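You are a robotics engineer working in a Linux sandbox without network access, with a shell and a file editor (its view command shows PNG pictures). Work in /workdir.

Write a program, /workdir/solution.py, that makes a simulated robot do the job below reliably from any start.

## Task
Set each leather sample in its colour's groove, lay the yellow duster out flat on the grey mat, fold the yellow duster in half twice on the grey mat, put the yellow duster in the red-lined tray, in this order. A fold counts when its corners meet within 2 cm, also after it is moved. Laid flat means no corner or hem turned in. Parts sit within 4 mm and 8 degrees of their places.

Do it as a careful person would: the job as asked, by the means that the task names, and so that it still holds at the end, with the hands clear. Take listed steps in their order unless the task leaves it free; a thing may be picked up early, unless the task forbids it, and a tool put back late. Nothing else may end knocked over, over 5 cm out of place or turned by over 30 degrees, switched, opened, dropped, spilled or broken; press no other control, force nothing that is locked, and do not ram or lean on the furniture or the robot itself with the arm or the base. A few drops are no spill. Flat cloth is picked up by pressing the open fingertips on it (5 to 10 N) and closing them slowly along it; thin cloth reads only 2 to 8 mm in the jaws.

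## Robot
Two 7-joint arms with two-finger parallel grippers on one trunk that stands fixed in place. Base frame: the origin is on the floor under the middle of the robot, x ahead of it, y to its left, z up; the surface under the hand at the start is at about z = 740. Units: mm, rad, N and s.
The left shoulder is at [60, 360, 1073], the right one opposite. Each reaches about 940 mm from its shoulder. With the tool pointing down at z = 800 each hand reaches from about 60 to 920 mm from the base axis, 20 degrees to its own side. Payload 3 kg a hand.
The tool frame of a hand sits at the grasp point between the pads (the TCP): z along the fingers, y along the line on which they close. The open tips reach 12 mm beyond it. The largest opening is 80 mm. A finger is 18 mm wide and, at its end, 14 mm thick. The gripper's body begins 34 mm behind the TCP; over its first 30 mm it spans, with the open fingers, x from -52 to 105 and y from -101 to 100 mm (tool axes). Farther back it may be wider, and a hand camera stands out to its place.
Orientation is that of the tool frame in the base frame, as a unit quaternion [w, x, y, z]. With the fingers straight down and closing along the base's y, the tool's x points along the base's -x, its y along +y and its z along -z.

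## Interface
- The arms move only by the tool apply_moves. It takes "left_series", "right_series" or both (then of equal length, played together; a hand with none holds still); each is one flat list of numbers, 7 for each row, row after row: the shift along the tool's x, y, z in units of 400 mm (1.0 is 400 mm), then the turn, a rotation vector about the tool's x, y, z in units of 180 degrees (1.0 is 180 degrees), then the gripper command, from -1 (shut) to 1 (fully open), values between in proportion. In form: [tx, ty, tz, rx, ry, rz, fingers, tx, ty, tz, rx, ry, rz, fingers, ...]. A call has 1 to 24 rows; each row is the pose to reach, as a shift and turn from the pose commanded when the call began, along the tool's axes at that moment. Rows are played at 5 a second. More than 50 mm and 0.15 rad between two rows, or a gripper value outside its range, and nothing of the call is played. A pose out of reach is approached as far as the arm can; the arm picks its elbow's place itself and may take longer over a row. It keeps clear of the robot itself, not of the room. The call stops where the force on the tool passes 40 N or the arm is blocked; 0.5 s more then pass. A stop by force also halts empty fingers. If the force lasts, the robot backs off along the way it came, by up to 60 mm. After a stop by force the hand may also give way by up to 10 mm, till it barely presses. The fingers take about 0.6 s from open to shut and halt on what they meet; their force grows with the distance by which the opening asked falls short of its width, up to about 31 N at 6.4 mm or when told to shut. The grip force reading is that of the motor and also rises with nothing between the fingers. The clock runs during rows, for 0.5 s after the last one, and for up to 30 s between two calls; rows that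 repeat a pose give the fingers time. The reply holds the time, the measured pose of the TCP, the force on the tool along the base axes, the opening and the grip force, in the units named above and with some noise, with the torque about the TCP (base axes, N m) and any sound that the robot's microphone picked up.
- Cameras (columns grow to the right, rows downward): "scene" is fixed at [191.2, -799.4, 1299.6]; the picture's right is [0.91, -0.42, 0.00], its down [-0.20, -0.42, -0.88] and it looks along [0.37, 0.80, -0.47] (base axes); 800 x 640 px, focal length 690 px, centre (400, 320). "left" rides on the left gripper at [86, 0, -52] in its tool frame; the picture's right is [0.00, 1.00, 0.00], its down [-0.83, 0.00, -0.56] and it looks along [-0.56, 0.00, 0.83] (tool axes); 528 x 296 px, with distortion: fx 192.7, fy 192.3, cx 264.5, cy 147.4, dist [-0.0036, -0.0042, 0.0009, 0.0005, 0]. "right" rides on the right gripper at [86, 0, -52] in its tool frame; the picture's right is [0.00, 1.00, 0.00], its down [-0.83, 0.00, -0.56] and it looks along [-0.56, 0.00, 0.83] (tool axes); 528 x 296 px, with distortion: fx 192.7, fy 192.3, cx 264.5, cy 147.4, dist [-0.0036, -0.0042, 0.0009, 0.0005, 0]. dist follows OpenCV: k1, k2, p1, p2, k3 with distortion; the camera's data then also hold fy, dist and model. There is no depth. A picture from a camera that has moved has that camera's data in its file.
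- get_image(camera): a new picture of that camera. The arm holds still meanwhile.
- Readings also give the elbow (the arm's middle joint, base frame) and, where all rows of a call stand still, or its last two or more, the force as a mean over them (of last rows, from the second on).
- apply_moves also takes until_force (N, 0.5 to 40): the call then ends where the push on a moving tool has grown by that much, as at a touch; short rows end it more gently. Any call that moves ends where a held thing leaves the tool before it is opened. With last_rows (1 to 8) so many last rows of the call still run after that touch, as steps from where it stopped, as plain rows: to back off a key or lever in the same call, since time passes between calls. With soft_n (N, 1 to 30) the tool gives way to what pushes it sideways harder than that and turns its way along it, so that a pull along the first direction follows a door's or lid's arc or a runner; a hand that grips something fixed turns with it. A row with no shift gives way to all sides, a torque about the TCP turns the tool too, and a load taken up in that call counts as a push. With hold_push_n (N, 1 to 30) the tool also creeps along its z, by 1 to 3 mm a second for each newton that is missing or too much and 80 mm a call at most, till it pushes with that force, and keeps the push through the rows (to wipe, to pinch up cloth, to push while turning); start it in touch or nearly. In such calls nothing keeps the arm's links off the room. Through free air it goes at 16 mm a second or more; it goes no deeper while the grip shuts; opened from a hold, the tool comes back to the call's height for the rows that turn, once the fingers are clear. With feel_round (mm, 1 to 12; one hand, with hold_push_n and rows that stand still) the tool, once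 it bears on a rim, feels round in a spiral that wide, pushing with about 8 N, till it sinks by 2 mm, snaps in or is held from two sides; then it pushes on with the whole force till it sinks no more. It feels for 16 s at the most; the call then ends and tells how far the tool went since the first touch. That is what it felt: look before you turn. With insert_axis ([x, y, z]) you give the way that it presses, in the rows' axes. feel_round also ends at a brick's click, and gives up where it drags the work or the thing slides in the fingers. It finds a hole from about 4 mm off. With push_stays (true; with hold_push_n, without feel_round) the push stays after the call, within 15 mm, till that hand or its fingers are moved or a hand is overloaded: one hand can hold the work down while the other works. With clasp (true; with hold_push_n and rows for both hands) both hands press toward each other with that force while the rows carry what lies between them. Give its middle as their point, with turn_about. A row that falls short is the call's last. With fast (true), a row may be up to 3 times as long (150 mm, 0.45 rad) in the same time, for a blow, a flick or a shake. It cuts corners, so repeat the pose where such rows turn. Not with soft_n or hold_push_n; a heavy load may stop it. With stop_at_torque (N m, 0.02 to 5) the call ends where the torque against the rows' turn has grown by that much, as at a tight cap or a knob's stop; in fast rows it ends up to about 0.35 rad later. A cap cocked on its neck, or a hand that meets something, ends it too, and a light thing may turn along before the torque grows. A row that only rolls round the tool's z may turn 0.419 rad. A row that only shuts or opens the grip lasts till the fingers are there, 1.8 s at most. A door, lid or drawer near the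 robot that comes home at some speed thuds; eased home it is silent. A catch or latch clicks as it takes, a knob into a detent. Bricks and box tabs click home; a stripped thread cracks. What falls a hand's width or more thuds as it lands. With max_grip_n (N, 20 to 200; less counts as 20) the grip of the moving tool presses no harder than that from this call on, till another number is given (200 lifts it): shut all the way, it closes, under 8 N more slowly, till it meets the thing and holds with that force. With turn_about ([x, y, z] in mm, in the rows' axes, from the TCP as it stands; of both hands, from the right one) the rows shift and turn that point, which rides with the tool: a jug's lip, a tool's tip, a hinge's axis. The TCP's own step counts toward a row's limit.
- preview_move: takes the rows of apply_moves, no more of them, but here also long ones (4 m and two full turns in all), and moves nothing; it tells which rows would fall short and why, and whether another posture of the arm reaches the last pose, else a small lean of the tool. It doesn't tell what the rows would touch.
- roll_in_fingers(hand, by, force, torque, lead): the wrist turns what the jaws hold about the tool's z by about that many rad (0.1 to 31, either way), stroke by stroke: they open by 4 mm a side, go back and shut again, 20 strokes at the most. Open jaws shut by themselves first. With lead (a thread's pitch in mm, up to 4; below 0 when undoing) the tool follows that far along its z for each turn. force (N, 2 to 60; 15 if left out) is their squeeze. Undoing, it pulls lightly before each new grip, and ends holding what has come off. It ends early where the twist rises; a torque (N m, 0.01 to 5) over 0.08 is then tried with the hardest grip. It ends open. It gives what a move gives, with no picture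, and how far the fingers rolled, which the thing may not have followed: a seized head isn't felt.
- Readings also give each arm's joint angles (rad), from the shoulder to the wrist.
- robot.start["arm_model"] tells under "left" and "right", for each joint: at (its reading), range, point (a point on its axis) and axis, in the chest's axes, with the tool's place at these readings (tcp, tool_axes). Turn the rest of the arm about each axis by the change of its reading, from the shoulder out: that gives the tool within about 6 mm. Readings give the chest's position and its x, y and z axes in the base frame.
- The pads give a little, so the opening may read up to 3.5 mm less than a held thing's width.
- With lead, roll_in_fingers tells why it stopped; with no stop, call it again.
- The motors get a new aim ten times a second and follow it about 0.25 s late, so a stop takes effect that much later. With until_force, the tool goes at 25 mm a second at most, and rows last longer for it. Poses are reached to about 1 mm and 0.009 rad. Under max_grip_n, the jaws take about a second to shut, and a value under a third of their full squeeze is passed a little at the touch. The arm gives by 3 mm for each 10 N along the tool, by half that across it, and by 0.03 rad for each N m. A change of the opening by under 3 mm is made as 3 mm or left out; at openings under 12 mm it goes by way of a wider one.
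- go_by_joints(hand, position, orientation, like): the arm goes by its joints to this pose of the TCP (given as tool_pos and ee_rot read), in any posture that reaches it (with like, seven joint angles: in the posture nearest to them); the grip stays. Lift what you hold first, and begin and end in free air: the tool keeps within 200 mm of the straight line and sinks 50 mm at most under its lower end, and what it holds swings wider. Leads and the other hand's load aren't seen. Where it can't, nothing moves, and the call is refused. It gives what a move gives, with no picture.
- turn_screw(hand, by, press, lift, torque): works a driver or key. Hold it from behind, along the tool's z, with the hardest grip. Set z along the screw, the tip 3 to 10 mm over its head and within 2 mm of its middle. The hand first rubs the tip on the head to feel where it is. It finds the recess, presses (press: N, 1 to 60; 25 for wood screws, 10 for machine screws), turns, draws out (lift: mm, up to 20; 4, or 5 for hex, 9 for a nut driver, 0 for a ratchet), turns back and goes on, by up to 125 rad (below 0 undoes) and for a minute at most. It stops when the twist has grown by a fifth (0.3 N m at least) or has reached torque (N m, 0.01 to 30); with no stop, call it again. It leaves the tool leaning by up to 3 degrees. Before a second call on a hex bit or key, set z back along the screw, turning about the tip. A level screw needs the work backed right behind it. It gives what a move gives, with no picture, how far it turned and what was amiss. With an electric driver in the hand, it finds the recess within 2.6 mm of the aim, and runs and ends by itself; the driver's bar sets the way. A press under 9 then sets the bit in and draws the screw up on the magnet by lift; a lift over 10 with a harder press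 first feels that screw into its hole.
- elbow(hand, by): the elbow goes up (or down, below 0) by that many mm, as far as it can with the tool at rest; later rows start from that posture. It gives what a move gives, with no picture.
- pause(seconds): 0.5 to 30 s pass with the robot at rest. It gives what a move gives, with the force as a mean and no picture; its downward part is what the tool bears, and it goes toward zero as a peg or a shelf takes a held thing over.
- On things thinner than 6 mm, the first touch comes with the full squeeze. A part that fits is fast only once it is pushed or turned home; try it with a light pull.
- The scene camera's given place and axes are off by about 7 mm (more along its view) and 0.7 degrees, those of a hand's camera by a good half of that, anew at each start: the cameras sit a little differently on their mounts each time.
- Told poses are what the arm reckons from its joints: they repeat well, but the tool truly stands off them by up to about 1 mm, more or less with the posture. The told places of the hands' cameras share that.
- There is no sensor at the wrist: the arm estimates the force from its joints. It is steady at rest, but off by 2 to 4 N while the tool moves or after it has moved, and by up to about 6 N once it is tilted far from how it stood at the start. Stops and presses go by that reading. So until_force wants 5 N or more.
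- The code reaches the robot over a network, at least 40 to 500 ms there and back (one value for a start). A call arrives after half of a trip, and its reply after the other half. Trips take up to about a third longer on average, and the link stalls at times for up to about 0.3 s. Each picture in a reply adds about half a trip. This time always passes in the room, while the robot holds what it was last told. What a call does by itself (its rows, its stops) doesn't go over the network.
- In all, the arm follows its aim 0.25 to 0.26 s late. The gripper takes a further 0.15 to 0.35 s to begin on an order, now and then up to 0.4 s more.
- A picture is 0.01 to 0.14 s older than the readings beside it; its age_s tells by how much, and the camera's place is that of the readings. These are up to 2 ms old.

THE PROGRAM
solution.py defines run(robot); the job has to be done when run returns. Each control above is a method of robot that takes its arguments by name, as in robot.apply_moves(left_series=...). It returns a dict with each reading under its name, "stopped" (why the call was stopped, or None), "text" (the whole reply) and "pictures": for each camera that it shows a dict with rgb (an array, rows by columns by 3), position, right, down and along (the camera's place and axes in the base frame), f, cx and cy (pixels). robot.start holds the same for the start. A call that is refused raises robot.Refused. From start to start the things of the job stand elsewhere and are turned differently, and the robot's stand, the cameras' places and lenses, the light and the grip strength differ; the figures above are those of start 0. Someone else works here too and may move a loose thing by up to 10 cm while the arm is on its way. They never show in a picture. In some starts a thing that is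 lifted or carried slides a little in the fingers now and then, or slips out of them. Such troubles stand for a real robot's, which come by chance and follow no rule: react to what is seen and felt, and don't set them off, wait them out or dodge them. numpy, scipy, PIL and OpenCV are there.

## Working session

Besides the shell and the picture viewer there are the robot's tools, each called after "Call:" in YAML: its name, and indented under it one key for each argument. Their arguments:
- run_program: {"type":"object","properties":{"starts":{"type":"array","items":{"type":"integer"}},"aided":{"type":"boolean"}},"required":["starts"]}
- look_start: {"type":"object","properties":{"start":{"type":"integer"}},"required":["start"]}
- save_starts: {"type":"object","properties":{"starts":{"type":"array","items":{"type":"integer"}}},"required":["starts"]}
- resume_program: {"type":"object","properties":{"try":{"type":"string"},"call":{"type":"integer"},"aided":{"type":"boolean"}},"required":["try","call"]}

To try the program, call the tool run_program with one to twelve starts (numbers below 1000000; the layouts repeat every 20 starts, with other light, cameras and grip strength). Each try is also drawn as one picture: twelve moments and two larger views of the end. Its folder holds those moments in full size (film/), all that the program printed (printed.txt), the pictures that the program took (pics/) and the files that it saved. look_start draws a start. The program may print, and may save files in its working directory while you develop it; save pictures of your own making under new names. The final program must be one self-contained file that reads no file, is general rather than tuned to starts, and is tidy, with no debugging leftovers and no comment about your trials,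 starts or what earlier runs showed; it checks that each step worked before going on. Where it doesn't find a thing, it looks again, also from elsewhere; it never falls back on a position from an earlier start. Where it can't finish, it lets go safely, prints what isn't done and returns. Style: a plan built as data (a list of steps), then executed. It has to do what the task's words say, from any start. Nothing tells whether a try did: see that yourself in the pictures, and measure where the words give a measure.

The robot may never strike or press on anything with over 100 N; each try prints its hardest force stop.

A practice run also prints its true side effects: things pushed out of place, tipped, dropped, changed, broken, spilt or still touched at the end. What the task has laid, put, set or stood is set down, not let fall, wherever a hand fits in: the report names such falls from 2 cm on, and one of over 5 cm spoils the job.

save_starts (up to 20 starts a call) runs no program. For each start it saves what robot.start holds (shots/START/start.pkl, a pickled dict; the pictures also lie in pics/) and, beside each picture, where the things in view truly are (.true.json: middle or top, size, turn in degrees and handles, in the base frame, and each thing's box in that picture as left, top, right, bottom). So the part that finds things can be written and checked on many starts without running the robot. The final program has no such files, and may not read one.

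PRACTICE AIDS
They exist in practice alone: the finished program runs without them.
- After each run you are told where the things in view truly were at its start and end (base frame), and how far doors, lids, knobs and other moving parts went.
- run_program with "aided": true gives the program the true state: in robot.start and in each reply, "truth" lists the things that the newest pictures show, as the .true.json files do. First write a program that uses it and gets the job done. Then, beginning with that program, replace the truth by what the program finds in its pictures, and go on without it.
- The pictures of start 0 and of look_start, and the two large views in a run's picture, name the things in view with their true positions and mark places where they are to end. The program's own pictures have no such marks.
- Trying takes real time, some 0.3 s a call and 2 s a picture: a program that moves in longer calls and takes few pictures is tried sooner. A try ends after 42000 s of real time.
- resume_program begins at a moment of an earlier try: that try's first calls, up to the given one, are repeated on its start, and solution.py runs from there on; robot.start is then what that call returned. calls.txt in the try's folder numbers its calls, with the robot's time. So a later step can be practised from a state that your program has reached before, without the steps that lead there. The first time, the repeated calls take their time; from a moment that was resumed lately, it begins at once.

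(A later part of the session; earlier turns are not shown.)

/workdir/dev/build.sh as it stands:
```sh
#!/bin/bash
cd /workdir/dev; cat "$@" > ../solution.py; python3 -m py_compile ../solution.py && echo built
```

```bash
cd /workdir/src; ls -la; wc -l *.py; cat build.sh b.sh; cat core.py
```

```text
total 220
drwxr-xr-x  2 agent agent  4096 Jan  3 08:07 .
drwxr-xr-x 10 agent agent  4096 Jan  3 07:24 ..
-rwxr-xr-x  1 agent agent   140 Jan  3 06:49 b.sh
-rw-r--r--  1 agent agent 12071 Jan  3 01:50 board.py
-rwxr-xr-x  1 agent agent   107 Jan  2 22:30 build.sh
-rw-r--r--  1 agent agent 28091 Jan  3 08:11 cloth.py
-rw-r--r--  1 agent agent 25372 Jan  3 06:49 cloth_v1.bak
-rw-r--r--  1 agent agent 11441 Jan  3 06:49 core.py
-rw-r--r--  1 agent agent  4975 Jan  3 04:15 debug.py
-rw-r--r--  1 agent agent  2584 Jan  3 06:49 plan.py
-rw-r--r--  1 agent agent 18340 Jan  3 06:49 samples.py
-rw-r--r--  1 agent agent  7441 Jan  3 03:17 shape.py
-rw-r--r--  1 agent agent  8516 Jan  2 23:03 sight.py
-rw-r--r--  1 agent agent  4949 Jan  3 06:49 site.py
-rw-r--r--  1 agent agent 11214 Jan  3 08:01 state.py
-rw-r--r--  1 agent agent  1940 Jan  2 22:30 x1.py
-rw-r--r--  1 agent agent   552 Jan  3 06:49 x10.py
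-rw-r--r--  1 agent agent  2485 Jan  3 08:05 x11.py
-rw-r--r--  1 agent agent   266 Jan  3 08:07 x12.py
-rw-r--r--  1 agent agent   513 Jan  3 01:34 x2.py
-rw-r--r--  1 agent agent   383 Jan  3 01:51 x3.py
-rw-r--r--  1 agent agent  1044 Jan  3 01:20 x4.py
-rw-r--r--  1 agent agent   739 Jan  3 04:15 x5.py
-rw-r--r--  1 agent agent  2082 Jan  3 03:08 x6.py
-rw-r--r--  1 agent agent  1160 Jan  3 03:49 x7.py
-rw-r--r--  1 agent agent  2146 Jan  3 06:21 x8.py
-rw-r--r--  1 agent agent   334 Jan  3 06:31 x9.py
-rw-r--r--  1 agent agent  1256 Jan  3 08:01 xr.py
   251 board.py
   476 cloth.py
   272 core.py
    84 debug.py
    64 plan.py
   350 samples.py
   151 shape.py
   178 sight.py
   102 site.py
     1 state.py
    29 x1.py
    11 x10.py
    35 x11.py
     7 x12.py
    13 x2.py
    12 x3.py
    17 x4.py
    18 x5.py
    28 x6.py
    18 x7.py
    29 x8.py
     7 x9.py
    20 xr.py
  2173 total
#!/bin/bash
cd /workdir/src; cat "$@" > ../solution.py; python3 -m py_compile ../solution.py && echo built
#!/bin/bash
cd /workdir/src; ./build.sh core.py sight.py board.py site.py samples.py shape.py cloth.py plan.py debug.py state.py xr.py "$@"
"""Sets the leather samples in their grooves, then spreads, folds and puts away the duster.

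Lengths are in mm and angles in degrees, in the robot's base frame, unless a comment says otherwise.
"""
import math
from collections import namedtuple
from functools import partial

import cv2
import numpy as np
from scipy import ndimage, optimize
from scipy.spatial.transform import Rotation

SIDES = ("left", "right")
TIP = 12.3                                  # the fingertips reach this far beyond the TCP
CAMERA_AT = np.array([86.5, 0.0, -52.0])    # a hand camera's place in the tool frame
FINGERS_DOWN = np.diag([-1.0, 1.0, -1.0])
SHOULDERS = {"left": (60.0, 360.0, 1073.0), "right": (60.0, -360.0, 1073.0)}
LOWEST_YAW = {"left": -225.0, "right": -135.0}


class Hitch(Exception):
    """A move or a check has failed; the step may be attempted again."""


# ---------------------------------------------------------------- geometry

def vec(*parts):
    return np.array(parts, float)


def unit(v):
    return np.asarray(v, float) / np.linalg.norm(v)


def length(v):
    return float(np.linalg.norm(v))


def at(point, z):
    return vec(point[0], point[1], z)


def heading(angle):
    return vec(math.cos(math.radians(angle)), math.sin(math.radians(angle)))


def bearing(v):
    return math.degrees(math.atan2(v[1], v[0]))


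def leftward(v):
    return vec(-v[1], v[0])


def wrap(angle, period=360.0):
    return (angle + period / 2) % period - period / 2


def placed(points, pose):
    """Points of a thing's own frame in the outer frame, given its pose (x, y, yaw)."""
    points = np.array(points, float)
    ahead = heading(pose[2])
    points[..., :2] = points[..., :1] * ahead + points[..., 1:2] * leftward(ahead) + pose[:2]
    return points


def local(points, pose):
    """Points of the outer frame in the frame of a thing with the pose (x, y, yaw)."""
    ahead = heading(pose[2])
    return (np.asarray(points, float)[..., :2] - pose[:2]) @ np.array([ahead, leftward(ahead)]).T


def attitude(turn):
    """The tool's axes for (yaw, pitch, roll); at zero the fingers point down and the camera is on the robot's side."""
    return Rotation.from_euler("ZYX", turn, degrees=True).as_matrix() @ FINGERS_DOWN


def turn_of(axes, yaw):
    """The (yaw, pitch, roll) of the tool's axes, with the yaw nearest to the given one."""
    turn = Rotation.from_matrix(axes @ FINGERS_DOWN).as_euler("ZYX", degrees=True)
    turn[0] = yaw + wrap(turn[0] - yaw)
    return turn


def leaning(turn, direction, angle):
    """The turn of a hand that leans by the angle, with its wrist toward the level direction."""
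    lean = Rotation.from_rotvec(angle * at(leftward(direction), 0), degrees=True).as_matrix()
    return turn_of(lean @ attitude(turn), turn[0])


def yaw_facing(side, direction):
    """The yaw, within the arm's range, at which the hand's camera looks along the direction."""
    return (bearing(direction) - LOWEST_YAW[side]) % 360 + LOWEST_YAW[side]


To = namedtuple("To", "pos turn grip", defaults=(None, None, None))


def vantage(target, distance, yaw, pitch=23.0, grip=None):
    """The hand's pose that has the target in the middle of the free part of its camera's picture."""
    axes = attitude((yaw, pitch, 0.0))
    sight = axes @ vec(-math.sin(math.radians(23)), 0.0, math.cos(math.radians(23)))
    return To(target - distance * sight - axes @ CAMERA_AT, (yaw, pitch, 0.0), grip)


def within_reach(side, pose):
    wrist = pose.pos - 210 * attitude(pose.turn)[:, 2]
    return length(wrist - SHOULDERS[side]) < 790


# ---------------------------------------------------------------- cameras

class View:
    """A picture with its camera's geometry; mount corrects the camera's told pose, and gain its colour cast."""

    FINGER_ROW = 200

    def __init__(self, picture, mount, gain):
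        self.picture, self.gain = picture, gain
        self.rgb = np.asarray(picture["rgb"])
        u, _, vt = np.linalg.svd(np.array([picture["right"], picture["down"], picture["along"]], float))
        told = u @ vt
        self.axes = Rotation.from_rotvec(mount[3:], degrees=True).as_matrix() @ told
        self.eye = np.array(picture["position"], float) + mount[:3] @ told
        self.focal = vec(picture["f"], picture.get("fy", picture["f"]))
        self.middle = vec(picture["cx"], picture["cy"])
        self.dist = np.array(picture.get("dist", np.zeros(5)), float)

    def project(self, points):
        seen = (np.asarray(points, float) - self.eye) @ self.axes.T
        depth = np.maximum(seen[..., 2], 1e-3)
        x, y = seen[..., 0] / depth, seen[..., 1] / depth
        k1, k2, p1, p2, k3 = self.dist
        r2 = np.minimum(x * x + y * y, 3.0)
        gain = 1 + r2 * (k1 + r2 * (k2 + r2 * k3))
        bent = np.stack([x * gain + 2 * p1 * x * y + p2 * (r2 + 2 * x * x),
                         y * gain + 2 * p2 * x * y + p1 * (r2 + 2 * y * y)], -1)
        return bent * self.focal + self.middle

    def on_level(self, pixels, z):
        """Where the rays through the pixels meet the level z."""
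        matrix = np.array([[self.focal[0], 0, self.middle[0]], [0, self.focal[1], self.middle[1]], [0, 0, 1]])
        flat = cv2.undistortPoints(np.asarray(pixels, float).reshape(-1, 1, 2), matrix, self.dist).reshape(-1, 2)
        rays = np.c_[flat, np.ones(len(flat))] @ self.axes
        return self.eye + rays * (z - self.eye[2]) / rays[:, 2:]

    def shows(self, pixels):
        """Which pixels lie in the picture and clear of the hand's own fingers."""
        rows, columns = self.rgb.shape[:2]
        u, v = pixels[..., 0], pixels[..., 1]
        return (u > 2) & (u < columns - 3) & (v > 2) & (v < self.FINGER_ROW)

    def colours(self, pixels):
        """The picture's colours at an array (rows, columns, 2) of pixels."""
        grid = pixels.astype(np.float32)
        return cv2.remap(self.rgb * np.float32(self.gain), grid[..., 0], grid[..., 1], cv2.INTER_LINEAR,
                         borderMode=cv2.BORDER_REPLICATE)

    def white(self):
        """The lightness of the table, on the scale of tones()."""
        return float(np.log(np.percentile(self.rgb[:self.FINGER_ROW:2, ::2].mean(-1), 90) + 8))


# ---------------------------------------------------------------- arms

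class Arms:
    """Plays waypoints on one or both arms and keeps their latest readings."""

    def __init__(self, robot):
        self.robot = robot
        self.reading = robot.start
        self.grip = {side: self.width(side) if self.width(side) > 12 else 0.0 for side in SIDES}
        self.mount = {side: np.zeros(6) for side in SIDES}
        self.gain = {side: np.ones(3) for side in SIDES}
        self.yaw = {side: 0.0 for side in SIDES}
        for side in SIDES:
            self.yaw[side] = yaw_facing(side, heading(self.turn(side)[0]))

    def pos(self, side):
        return np.array(self.reading[side + "_tool_pos"], float)

    def axes(self, side):
        w, x, y, z = self.reading[side + "_ee_rot"]
        return Rotation.from_quat([x, y, z, w]).as_matrix()

    def turn(self, side):
        return turn_of(self.axes(side), self.yaw[side])

    def width(self, side):
        return self.reading[side + "_gripper_width"]

    def look(self, side):
        return View(self.robot.get_image(camera=side)["pictures"][side], self.mount[side], self.gain[side])

    def wait(self, seconds=0.5):
        self.reading = self.robot.pause(seconds=seconds)

    def untwist(self, side, limit=0.7):
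        """Brings the elbow back over the arm if it has wandered; the hand must be well clear of things."""
        joints = self.reading[side + "_joint angles"]
        if abs(joints[2]) > limit:
            offset = (self.pos(side) - SHOULDERS[side])[:2]
            swing = math.radians(bearing(offset))
            upright = [swing, (length(offset) - 450) / 350, 0, joints[3], 0, 1.0, swing - math.radians(self.yaw[side])]
            try:
                self.reading = self.robot.go_by_joints(hand=side, position=self.reading[side + "_tool_pos"],
                                                       orientation=self.reading[side + "_ee_rot"], like=upright)
            except self.robot.Refused:
                self.reading = self.robot.elbow(hand=side, by=200)
            print('untwist', joints, self.reading[side + "_joint angles"], self.reading['stopped'])  #DBG

    def _states(self, ways, step):
        """Cuts the waypoints into rows of (x, y, z, yaw, pitch, roll, grip), equally many for each hand."""
        now = {side: np.r_[self.pos(side), self.turn(side), self.grip[side]] for side in ways}
        states = {side: [] for side in ways}
        for i in range(max(map(len, ways.values()))):
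            aims, count = {}, 0
            for side, way in ways.items():
                aims[side] = aim = now[side].copy()
                for part, value in zip((slice(0, 3), slice(3, 6), slice(6, 7)), way[min(i, len(way) - 1)]):
                    if value is not None:
                        aim[part] = value
                change = aim - now[side]
                count = max(count, length(change[:3]) / step, length(change[3:6]) / 7.5, change.any())
            for side in ways:
                states[side] += list(np.linspace(now[side], aims[side], math.ceil(count) + 1)[1:])
            now = aims
        return states

    def _series(self, side, states):
        origin, axes = self.pos(side), self.axes(side)
        series = []
        for state in states:
            series += list((state[:3] - origin) @ axes / 400)
            series += list(Rotation.from_matrix(axes.T @ attitude(state[3:6])).as_rotvec() / math.pi)
            series.append(np.clip(state[6] / 40 - 1, -1, 1))
        return [float(number) for number in series]

    def move(self, ways, step=40.0, **options):
        """Plays {side: [To, ...]}. Tells whether a touch that was asked for ended it; any other stop is a Hitch."""
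        states = self._states(ways, step)
        count = max(map(len, states.values()))
        for rows in np.array_split(range(count), math.ceil(count / 22)) if count else ():
            part = {side: [states[side][row] for row in rows] for side in ways}
            series = {side + "_series": self._series(side, part[side]) for side in ways}
            try:
                self.reading = self.robot.apply_moves(**series, **options)
            except self.robot.Refused as refusal:
                raise Hitch(f"a move was refused: {refusal}") from refusal
            stopped = self.reading["stopped"]
            for side in ways:
                self.yaw[side] = part[side][-1][3]
                self.grip[side] = self.width(side) if stopped and self.width(side) > 12 else part[side][-1][6]
            if stopped and "as much as was asked" in stopped:
                return True
            if stopped:
                raise Hitch(stopped)
        return False

    def go(self, side, *way, **options):
        return self.move({side: way}, **options)

    def touch(self, side, spot, turn, lowest, highest):
        """Lowers the TCP over the spot till the hand feels a touch below highest, or reaches lowest."""
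        if length(self.pos(side)[:2] - spot[:2]) > 10:
            raise Hitch("the hand does not reach the spot")
        for _ in range(4):
            self.go(side, To(at(spot, lowest), turn), step=2.0, until_force=5)
            if self.pos(side)[2] < highest:
                break
        return self.pos(side)
```

```bash
cd /workdir/src; cat cloth.py
```

```text
# ---------------------------------------------------------------- the duster: grips and strokes

HANDS = (("left", 1), ("right", -1))


class ClothHands:
    """The ways in which the hands look at, take, lay down and smooth the duster."""

    SEARCH_SPOTS = ((150, 280), (0, 0), (-60, 280), (100, -200), (220, 420))

    def __init__(self, site):
        self.site, self.arms = site, site.arms
        self.spot = None        # where the duster is thought to be
        self.outline = None     # as last seen; None once the duster has been handled

    def holds(self, side):
        return self.arms.grip[side] < 8 and self.arms.width(side) > 0.7

    def look_down(self, spot, distance, side="left"):
        """A view of the spot from as nearly straight above as the arm reaches."""
        site = self.site
        poses = [vantage(at(spot, site.table), distance, site.mat[2], pitch, 44) for pitch in range(23, -18, -5)]
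        site.travel(side, next((pose for pose in poses if within_reach(side, pose)), poses[-1]), 90)
        return self.arms.look(side)

    def survey(self, distance=430):
        """The duster's whole outline, seen from above with the hands out of the way."""
        site, arms = self.site, self.arms
        arms.move({"right": site.aside("right"), "left": site.aside("left")[:1]})
        arms.untwist("right")
        for spot in [self.spot] * (self.spot is not None) + [site.point(*spot) for spot in self.SEARCH_SPOTS]:
            for _ in range(3):
                outline = trace_duster(self.look_down(spot, distance), site.table + 4)
                if outline is None:
                    break
                centred = length(outline.middle - spot[:2]) < distance / 5
                spot = outline.middle
                if outline.whole and centred:
                    self.spot = spot
                    dbg_cloth(self, outline)  #DBG
                    return outline
                distance += 0 if outline.whole or not centred else 70
        raise Hitch("the yellow duster is not found")

    def glance(self, side, spot):
        """The outline as far as this hand sees it while the other one holds on to the duster."""
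        outline = trace_duster(self.look_down(spot, 400, side), self.site.table + 4)
        if outline is None or not any(map(self.holds, SIDES)):
            raise Hitch("the duster is not where it was laid")
        dbg_cloth(self, outline)  #DBG
        return outline

    def fingers_fit(self, spot, turn, opening):
        """Whether fingertips set down round the spot stay off the tray's walls and the board."""
        site = self.site
        across = np.linspace(-1, 1, 9) * (opening / 2 + 14)
        tips = placed([(x, y) for x in (-9, 9) for y in across], np.r_[spot[:2], turn[0]])
        walls = np.abs(square_distance(local(tips, site.tray), TRAY_HALF_SIZE - TRAY_WALL / 2)) - TRAY_WALL / 2
        return min(walls.min(), square_distance(local(tips, site.board), BOARD_HALF_SIZE).min()) > 4

    def can_pinch(self, side, spot, turn, opening=44):
        return within_reach(side, To(at(spot, self.site.table + 100), turn)) and self.fingers_fit(spot, turn, opening)

    def press(self, side, spot, turn, opening, hover=50):
        """Sets the fingertips on the cloth at the spot. Returns the TCP's place at the touch."""
        site, arms = self.site, self.arms
        if not self.fingers_fit(spot, turn, opening):
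            raise Hitch("the tray or the board is in the fingers' way")
        spot = spot[:2] - TIP * attitude(turn)[:2, 2]
        level = site.contact[side] + 9 * math.sin(math.radians(abs(turn[1])))
        if square_distance(local(spot, site.tray), TRAY_HALF_SIZE) < 0:
            level += TRAY_FLOOR
        site.travel(side, To(at(spot, level + 12), turn, opening), hover + TIP)
        return arms.touch(side, spot, turn, level - 4, level + 8)

    def pinch(self, side, spot, turn, opening=44, drift=(0, 0), hover=50, last_turn=None):
        """Presses the open fingertips on the cloth and shuts them slowly along it; drift steers where they meet.

        With last_turn, the hand turns to that while the pleat still stands loose between the fingers.
        """
        start = self.press(side, spot, turn, opening, hover) - (0, 0, 1)
        print('z%.1f' % (start[2] + 1 - self.site.contact[side]), end=' ')  #DBG
        rows = [(width, 0, turn) for width in np.linspace(opening, 10, 1 + round((opening - 10) / 4))[1:]]
        rows += [(10, 0, turn)] * 2
        if last_turn is not None:
            rows += [(10, 3, turn), (10, 4.5, last_turn)]
        rows += [(0, rows[-1][1] + rise, None) for rise in ((3, 6, 8, 9) if last_turn is None else (1, 2, 4, 6))]
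        rub = 0.6 * attitude(turn)[:, 0]
        self.arms.go(side, *(To(start + at(drift, 0) * (opening - width) / 2 + rub * (-1) ** i + (0, 0, rise), turn, width)
                             for i, (width, rise, turn) in enumerate(rows)))
        print('w%.1f' % self.arms.width(side), end=' ')  #DBG
        return self.holds(side)

    def catch(self, side, spot, turn, inward, opening=44, drift=0.0, hover=50):
        """Pinches the cloth at the spot or, failing that, farther inward."""
        for depth, share in ((0, drift), (16, 0), (30, 0)):
            there = spot + depth * inward
            if self.fingers_fit(there, turn, opening) and self.pinch(side, there, turn, opening, share * inward, hover):
                return
        raise Hitch("the fingers did not catch the cloth")

    @staticmethod
    def across(along, natural):
        """The turn at which the fingers shut across a direction; of the two ways round, the one nearer to natural."""
        return natural + wrap(bearing(along) - natural, 180), 0, 0

    def corner_grasp(self, corner, edge, natural):
        """The spot and the turn for taking a corner by one of its edges, with one fingertip beside the cloth."""
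        along, turn = corner.hems[edge], self.across(corner.hems[edge], natural)
        spots = [corner.tip + inset * along + 12 * corner.inward(edge) for inset in (16, 21, 26, 31)]
        return next((spot for spot in spots if self.fingers_fit(spot, turn, 44)), spots[0]), turn

    def take_corner(self, side, corner, edge, natural):
        self.catch(side, *self.corner_grasp(corner, edge, natural), corner.inward(edge), drift=0.75)

    def release(self, side):
        here = self.arms.pos(side)
        self.arms.go(side, To(grip=20), To(grip=50), To(here + (0, 0, 1), grip=60), To(here + (0, 0, 70)), step=20)

    def pair(self, frame, x, z, span, grip=None, pitch=0.0, lean=0.0):
        """Both hands facing each other, span apart across the frame's x axis, toward which their wrists lean."""
        return {side: To(at(placed(vec(x, sign * span / 2), frame), self.site.table + z),
                         leaning((frame[2] - sign * 90, pitch, 0), heading(frame[2]), lean), grip) for side, sign in HANDS}

    def both(self, *pairs, step):
        self.arms.move({side: [pair[side] for pair in pairs] for side in SIDES}, step)

    def between_hands(self):
        """The frame of pair() that the hands stand in, and their span."""
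        left, right = (self.arms.pos(side)[:2] for side in SIDES)
        return np.r_[(left + right) / 2, wrap(bearing(left - right) - 90)], length(left - right)

    def raise_and_carry(self, frame, x, z, span, pitch=0.0, rise_first=1.0):
        """Lifts what both hands hold and takes it to x of the frame; a share rise_first of the lift comes first."""
        start, _ = self.between_hands()
        goal = np.r_[placed(vec(x, 0), frame), frame[2]]
        count = max(4, math.ceil(abs(goal[2] - start[2]) / 6))
        low = self.arms.pos("left")[2] - self.site.table
        heights = np.linspace(low + rise_first * (z - low), z, count + 1)
        self.both(*(self.pair(between, 0, height, span, pitch=pitch)
                    for between, height in zip(np.linspace(start, goal, count + 1), heights)), step=24)

    def wipe_off(self, frame, x, span, distance):
        """Opens the fingers while they stroke on by the distance, which smooths the part that they held."""
        way = np.sign(distance)
        self.both(*(self.pair(frame, x + shift, z, span, grip) for shift, z, grip in (
            (2 * way, 23, 15), (4 * way, 23, 40), (0.65 * distance, 21, 60), (distance, 21, 60), (distance, 60, 60))),
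            step=10)

    def let_go(self):
        """Lowers whatever the hands hold to just over the table, opens them and raises them."""
        site, arms = self.site, self.arms
        self.outline = None
        holding = [side for side in SIDES if self.holds(side)]
        if holding:
            shift = site.point(0, 0) - np.mean([arms.pos(side) for side in holding], axis=0)
            shift *= min(arms.pos(side)[2] for side in holding) > site.table + 100
            arms.move({side: [To(at(arms.pos(side) + shift, arms.pos(side)[2])),
                              To(at(arms.pos(side) + shift, site.table + 45))] for side in holding}, step=25)
        arms.move({side: [To(arms.pos(side) + (0, 0, 4), grip=30), To(grip=60), To(arms.pos(side) + (0, 0, 5))]
                   + site.aside(side)[:1] for side in SIDES}, step=25)


# ---------------------------------------------------------------- the duster: spreading, folding, putting away

class Folder(ClothHands):
    """Lays the duster out flat, folds it twice and puts it in the tray."""

    FAR_LIMIT = 165.0   # how far beyond the mat's middle a low hand may go
    NEAR_LIMIT = 315.0  # how near to the robot's middle low hands can face each other
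    PITCH = -13.0       # keeps the wrists apart when the hands work close together

    def __init__(self, site):
        super().__init__(site)
        self.folds = 0

    def seen(self):
        if self.outline is None:
            self.outline = self.survey(260 if self.folds else 430)
        return self.outline

    def handle(self):
        """The present outline, which is forgotten since the duster is about to be moved."""
        outline, self.outline = self.seen(), None
        return outline

    def find_tray(self):
        site = self.site
        self.arms.move({"right": site.aside("right")})
        for spot in [site.tray] * (site.tray is not None) + [site.point(*spot) for spot in self.SEARCH_SPOTS[2::-1]]:
            for distance in (340, 260, 260):
                pose = spot_tray(self.look_down(spot, distance), site.table)
                if pose is None:
                    break
                if distance < 300 and length(pose[:2] - spot[:2]) < 25:
                    site.tray = pose
                    print('tray', (pose - np.r_[T('red-lined')['centre'][:2], T('red-lined')['yaw'] + 90]).round(1), self.lane() - site.mat)  #DBG
                    return
                spot = pose
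        raise Hitch("the red-lined tray is not found")

    def lane(self):
        """The frame along whose x axis the duster is laid: on the mat, and between the board and the tray."""
        site = self.site
        square = np.array([(1, 1), (1, -1), (-1, 1), (-1, -1)])
        right = local(placed(square * BOARD_HALF_SIZE, site.board), site.mat)[:, 1].max() + 168
        left = local(placed(square * TRAY_HALF_SIZE, site.tray), site.mat)[:, 1].min() - 168
        y = np.clip(-0.2 * site.mat[1], right, left) if right < left else (right + left) / 2
        return np.r_[site.point(0, np.clip(y, -45, 55))[:2], site.mat[2]]

    # ---- from a heap to an open sheet

    def trail(self, heap):
        """Lets the duster hang from one of its tips and lays it down in a line. Returns the way to its tail."""
        site, arms = self.site, self.arms
        for tip in sorted(heap.points, key=lambda point: -length(point - heap.middle)):
            inward = unit(heap.middle - tip)
            spot, turn = tip + 28 * inward, self.across(leftward(inward), -20)
            if self.can_pinch("left", spot, turn):
                break
        else:
            raise Hitch("the duster is out of reach")
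        print('tip', dbg_corner(tip), end=' ')  #DBG
        self.catch("left", spot, turn, inward, hover=90)
        here, start, end = arms.pos("left"), site.point(-70, -90, 390), site.point(140, 300, 30)
        while not within_reach("left", To(start, (0, 0, 0))):
            start[:2] += 5 * unit((SHOULDERS["left"] - start)[:2])
        arms.go("left", To(at(here + 0.2 * (start - here), site.table + 200)),
                To(at(here + 0.5 * (start - here), start[2]), (-30, 0, 0)), To(start), To(start + (0, 0, 1)),
                To(at((start + end) / 2, site.table + 230)), To(at(end + 0.08 * (start - end), end[2] + 15)), To(end), step=30)
        self.spot = site.point(60, 130)
        return unit((start - end)[:2])

    def open_up(self):
        """Finds two corners of one hem by letting the duster hang, since its lowest point is always a corner."""
        site, arms, lane = self.site, self.arms, self.lane()
        tailward = self.trail(self.handle())
        rope = self.glance("right", site.point(0, 20))
        first = rope.corner(rope.farthest(tailward), 45)
        print('A', round(first.angle), np.round(first.runs), round(first.blunt), round(length(first.tip - arms.pos("left")[:2])), dbg_corner(first.tip), end=' ')  #DBG
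        if length(first.tip - arms.pos("left")[:2]) < 190:
            raise Hitch("no corner has come free")
        self.take_corner("right", first, int(np.argmax(first.runs)), site.mat[2] + 70)
        self.hang_and_lay(lane, 385, 130, self.PITCH)
        self.release("left")

        sail = self.glance("left", placed(vec(0, 60), lane))
        held = arms.pos("right")[:2]
        second = sail.corner(sail.farthest(-heading(lane[2])), 50)
        print('D', round(second.angle), np.round(second.runs), round(second.blunt), round(length(second.tip - held)), dbg_corner(second.tip), end=' ')  #DBG
        if length(second.tip - held) < 200:
            raise Hitch("no second corner has come free")
        # Two corners may lie on each other here; with both fingertips on the cloth only the upper one is caught.
        edge = second.edge_toward(held)
        spot = second.tip + 24 * second.hems[edge] + 36 * second.inward(edge)
        yaw = self.across(second.hems[edge], site.mat[2] - 50)[0]
        self.catch("left", spot, (yaw, self.PITCH / 2, 0), second.inward(edge), 40)
        self.lay_out()

    def hang_and_lay(self, frame, widest, end, pitch=0.0):
        """Hangs the duster from both hands, pulls it taut and draws it down on to the mat, to x = end of the frame."""
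        start = end - 320
        self.raise_and_carry(frame, start, 295, self.between_hands()[1], rise_first=0.4)
        print('span %.0f' % self.between_hands()[1], end='>')  #DBG
        taut = self.arms.move({side: [pose] for side, pose in self.pair(frame, start, 295, widest).items()}, 4, until_force=6)
        span = self.between_hands()[1] - 4 * taut
        print('%.0f' % span, end=' ')  #DBG
        self.both(self.pair(frame, start, 294, span), self.pair(frame, end - 40, 38, span, pitch=pitch),
                  self.pair(frame, end, 23, span, pitch=pitch), step=22)
        self.spot = placed(vec(end - 130, 0), frame)
        return span

    def lay_out(self):
        """Lays down the duster, held by the corners of a hem."""
        lane, end = self.lane(), self.FAR_LIMIT - 40
        self.wipe_off(lane, end, self.hang_and_lay(lane, 264, end), 40)

    # ---- from an open sheet to a flat one

    def is_flat(self):
        outline = self.seen()
        corners = outline.box_corners().values()
        return (outline.cover > 0.95 and outline.box()[1].min() > DUSTER_SIDE - 8 and outline.dent() < 11
                and all(corner.flaw < 8 for corner in corners) and on_mat(outline.points, self.site.mat).max() < 15)

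    def smooth(self, hem, pull):
        """Strokes the corners of a hem down with the shut fingertips, and draws the sheet on by them along the lane."""
        site, arms, lane = self.site, self.arms, self.lane()
        turns = {side: hem.turn(sign) for side, sign in HANDS}
        spots = {}
        for side, sign in HANDS:
            choice = [hem.ends[side].tip - inset * sign * hem.along - 11 * hem.outward for inset in range(9, 40, 3)]
            spots[side] = next((spot for spot in choice if self.fingers_fit(spot, turns[side], 0)), choice[-1])
        arms.move({side: [To(at(spots[side] - 20 * sign * hem.along - 36 * hem.outward, site.contact[side] + rise), turns[side], 0)
                          for rise in (60, 12)] for side, sign in HANDS})
        arms.move({side: [To(at(spots[side] - 16 * sign * hem.along - 30 * hem.outward, site.contact[side] + 5)),
                          To(at(spots[side], site.contact[side] + 4.5))] for side, sign in HANDS}, step=6)
        starts = {side: arms.touch(side, spots[side], turns[side], site.contact[side] - 4, site.contact[side] + 8)
                  for side in SIDES}
        middle = local((hem.ends["left"].tip + hem.ends["right"].tip) / 2, lane)
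        shift = placed(vec(pull, np.clip(-middle[1], -abs(pull) / 3, abs(pull) / 3)), vec(0, 0, lane[2]))
        ends = {side: starts[side] + at(shift + 2 * sign * hem.along, -0.5) for side, sign in HANDS}
        arms.move({side: [To(starts[side] - (0, 0, 0.5)), To(ends[side]), To(ends[side] + (0, 0, 6)), To(ends[side] + (0, 0, 60))]
                   for side in SIDES}, step=10)

    def grasps(self, hem):
        """For each hand, the corner of the hem, the edge to take it by and the yaw to come near."""
        return {side: (hem.ends[side], hem.ends[side].edge_toward(hem.ends[side].tip - sign * hem.along), hem.turn(sign)[0])
                for side, sign in HANDS}

    def lay_again(self, hem):
        """Takes the sheet up by the corners of a hem and lays it down afresh."""
        site = self.site
        self.handle()
        self.arms.move({side: [To(site.clear_of_leaflet(at(hem.ends[side].tip, site.table + 90)), hem.turn(sign), 44)]
                        for side, sign in HANDS})
        for side, grasp in self.grasps(hem).items():
            self.take_corner(side, *grasp)
        self.lay_out()

    def spread(self):
        """Brings the duster one stage nearer to lying flat."""
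        self.folds = 0
        if self.site.tray is None:
            self.find_tray()
        outline = self.seen()
        hems = outline.hems()
        # The far hem is the one that was held last: if that did not make the sheet flat, another one is better.
        flaws = {place: hem.flaw + 5 * (place == "far") for place, hem in hems.items()
                 if all(self.can_pinch(side, *self.corner_grasp(*grasp)) for side, grasp in self.grasps(hem).items())}
        place = min(flaws, key=flaws.get, default=None)
        print('flaws', {k: round(v) for k, v in flaws.items()}, end=' ')  #DBG
        if outline.cover < 0.58 or place is None or flaws[place] > 70:
            self.open_up()
        else:
            self.lay_again(hems[place])
        outline = self.seen()
        near = outline.hems()["near"]
        if outline.cover > 0.88 and near.flaw < 30 and abs(local(outline.middle, self.lane())[1]) < 15:
            self.handle()
            self.smooth(near, -np.clip(185 + min(local(end.tip, self.site.mat)[0] for end in near.ends.values()), 2, 45))
            self.smooth(self.handle().hems()["far"], 4)

    # ---- folding

    def lies_folded(self, folds):
        """Whether the duster has been folded that often, and no layer or corner stands out from the others."""
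        if self.folds != folds:
            return False
        outline = self.seen()
        excess = np.sort(outline.box()[1]) - DUSTER_SIDE * vec(0.5, 1 / folds)
        return excess.max() < 30 and excess.min() > -20 and outline.cover * 2 ** folds > 0.85

    def is_folded(self, folds):
        return self.lies_folded(folds) and on_mat(self.seen().points, self.site.mat).max() < 25

    def is_put_away(self):
        return self.lies_folded(2) and square_distance(local(self.seen().points, self.site.tray), TRAY_HALF_SIZE).max() < -2

    def fold_first(self):
        """Lifts the sheet by the middles of its side hems, and draws it down doubled till the hems trail behind."""
        site, outline, lane = self.site, self.handle(), self.lane()
        corners = outline.box_corners()
        middles = {side: outline.nearest((corners[1, sign].tip + corners[-1, sign].tip) / 2) for side, sign in HANDS}
        along = unit(middles["left"] - middles["right"])
        turns = {side: (bearing(along) - 90 - sign * 90, 0, 0) for side, sign in HANDS}
        self.arms.move({side: [To(at(middles[side], site.table + 90), turns[side], 46)] for side in SIDES})
        # The far half will be the lower layer, which has the longer way round the crease.
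        for side, sign in HANDS:
            self.catch(side, middles[side] - 18 * sign * along + 5 * leftward(along), turns[side], -sign * along, 46)
        span = self.between_hands()[1] - 1
        start = max(-190, self.NEAR_LIMIT - lane[0])
        self.raise_and_carry(lane, start, 165, span)
        self.both(*(self.pair(lane, x, z, span) for x, z in ((start, 164), (start + 10, 142), (start + 140, 40), (70, 23))), step=15)
        self.wipe_off(lane, 70, span, 45)
        self.spot, self.folds = placed(vec(15, 0), lane), 1

    def take_crease(self, side, watcher, spot, turn):
        """Pinches the strip's crease at the spot. Returns the hems as the other hand then sees them."""
        site, arms = self.site, self.arms
        if not self.pinch(side, spot, (turn[0], 0, 0), hover=40, last_turn=turn):
            raise Hitch("the fingers did not catch the crease")
        outline = trace_duster(arms.look(watcher), site.table + 4)
        hems = outline and outline.hems()["near"]
        dbg_cloth(self); print('uneven %.1f' % self.unevenness(side, hems), end=' ')  #DBG
        if hems is None or abs(self.unevenness(side, hems)) > 8:
            arms.go(side, To(at(spot, site.contact[side] + 3)), To(grip=20), To(grip=44), step=4)
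            raise Hitch("the crease was not caught in its middle")
        return hems

    def unevenness(self, side, hems):
        """How far to the left of its middle the hand holds the crease, by its distances from the hems' corners."""
        left, right = (length(hems.ends[end].tip - self.arms.pos(side)[:2]) for end in SIDES)
        return 0.65 * (right - left)

    def fold_second(self):
        """Lifts the strip by the middles of its long edges, turns it and lays it down doubled.

        A pinch on the hems would catch only the upper one. So the crease is drawn away from them, which raises a
        pleat of both layers between the open fingers of the other hand.
        """
        site, arms, outline, lane = self.site, self.arms, self.handle(), self.lane()
        ends, along, across = outline.hems()["far"]
        crease, yaw = outline.nearest((ends["left"].tip + ends["right"].tip) / 2), bearing(across)
        (near, sign), (far, _) = HANDS if crease[1] < 25 else HANDS[::-1]
        turn = (yaw + sign * 180, self.PITCH, 0)
        bias = -2.5 * sign     # the half that will lie underneath has the longer way round the new crease
        arms.move({near: [To(at(crease - 230 * across, site.table + 190), (yaw, 0, 0), 40)],
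                   far: [To(site.clear_of_leaflet(at(crease - 250 * sign * along, site.table + 160)), turn)]})
        hems = self.take_crease(far, near, crease - 6 * across + bias * along, turn)
        held = arms.pos(far)
        middle = (hems.ends["left"].tip + hems.ends["right"].tip + (bias + self.unevenness(far, hems)) * along) / 2
        across = unit(held[:2] - middle)
        guide = at(held[:2] - (outline.box()[1].min() - 17) * across, site.contact[near] + 8)
        arms.go(near, To(guide + at(-40 * across, 30), (bearing(across), self.PITCH, 0)), To(guide + (0, 0, 20)), To(guide), step=15)
        self.arms.look(near, 'guide')  #DBG
        guide += at(33 * across, 0)
        arms.move({far: [To(held + (0, 0, 25)), To(held + at(30 * across, 25))], near: [To(), To(guide)]}, step=6)
        self.arms.look(near, 'pleat')  #DBG
        arms.go(near, *(To(guide + (0, 0, rise), grip=grip) for rise, grip in ((-1, 25), (0, 12), (1, 0), (2, 0), (3, 0))))
        self.arms.look(near, 'shut'); print('pleat w', arms.width(near), end=' '); dbg_cloth(self)  #DBG
        if arms.width(near) < 2.6:
            raise Hitch("the fingers did not catch both hems")
        span = self.between_hands()[1] - 2
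        self.raise_and_carry(lane, -130, 165, span + 2, self.PITCH - 5)
        self.arms.look(near, 'hang'); dbg_cloth(self); scene(arms, 'hang2'); print(span, arms.width(near), arms.width(far))  #DBG
        self.lay_folded(lane, span, (-130, 164, 0), (10, 41, 0), (75, 24, 0))
        self.spot, self.folds = placed(vec(20, 0), lane), 2

    def lay_folded(self, frame, span, *way):
        """Draws the hanging duster down along the way of (x, z, lean), and lets go of it with a short stroke onward."""
        self.both(*(self.pair(frame, x, z, span, None, self.PITCH, lean) for x, z, lean in way), step=14)
        x, z, lean = way[-1]
        self.both(*(self.pair(frame, x + shift, z + rise, span, grip, self.PITCH, lean)
                    for shift, rise, grip in ((0, 0, 15), (2, 0, 38), (12, 1, 38), (14, 50, 38))), step=10)
        self.both(self.pair(frame, x + 40, z + 120, span + 160), step=40)

    def take_packet(self, opening):
        """Takes the folded duster by both ends of its last crease. Returns the crease's frame and the hands' span."""
        arms = self.arms
        ends, along, outward = self.handle().hems()["far"]
        crease = np.r_[(ends["left"].tip + ends["right"].tip) / 2, bearing(outward)]
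        span = length(ends["left"].tip - ends["right"].tip) - 30
        # The outer fingers, a little lower than the inner ones, push the crease up into the jaws.
        grasps = self.pair(crease, 8 - opening / 2, 70, span, opening, self.PITCH, 3)
        arms.move({side: [pose._replace(pos=pose.pos + at(90 * sign * along, 60)), pose]
                   for (side, sign), pose in zip(HANDS, grasps.values())})
        starts = {side: self.press(side, pose.pos + TIP * attitude(pose.turn)[:, 2], pose.turn, opening) - (0, 0, 1)
                  for side, pose in grasps.items()}
        scoop = [(0.47 * (opening - width), 0, width) for width in np.linspace(opening, 10, 10)[1:]]
        scoop += [(0.47 * opening, rise, 0) for rise in (2, 4, 5, 6, 7)]
        # The crease is then stood up, and the jaws slide down it to hold the inner layers too.
        back = 0.47 * opening + 10
        slide = [(back, 14, 0), (back, 19, 0), (back, 20, 20), (back, 19, 20), (back, 18, 20), (back, 11, 20), (back, 5, 20)]
        slide += [(back, rise, 0) for rise in (4, 5, 6, 7, 8, 9)]
        for stroke in (scoop, slide):
            arms.move({side: [To(starts[side] + at(-shift * outward, rise), grip=width) for shift, rise, width in stroke]
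                       for side in SIDES})
            print('regrasp', arms.width("left"), arms.width("right"), end=' ')  #DBG
        self.arms.look("left", 'regrasp'); self.arms.look("right", 'regrasp'); dbg_cloth(self)  #DBG
        if not all(map(self.holds, SIDES)):
            raise Hitch("the fingers did not catch the folded duster")
        return crease, span

    def put_away(self):
        """Lifts the folded duster off the mat and lays it in the tray; leaning wrists keep the arms off the trunk."""
        site = self.site
        self.find_tray()
        crease, span = self.take_packet(44)
        self.both(self.pair(crease, -90, 100, span, None, self.PITCH), self.pair(crease, -100, 175, span, None, self.PITCH, 25),
                  self.pair(site.tray, -84, 170, span, None, self.PITCH, 25), step=22)
        self.arms.look("left", 'hang'); dbg_cloth(self); scene(self.arms, 'hang'); print(self.arms.width("left"), self.arms.width("right"))  #DBG
        self.lay_folded(site.tray, span, (-78, 135, 25), (12, 48, 14), (46, 28, 8))
        self.spot = site.tray[:2]
```

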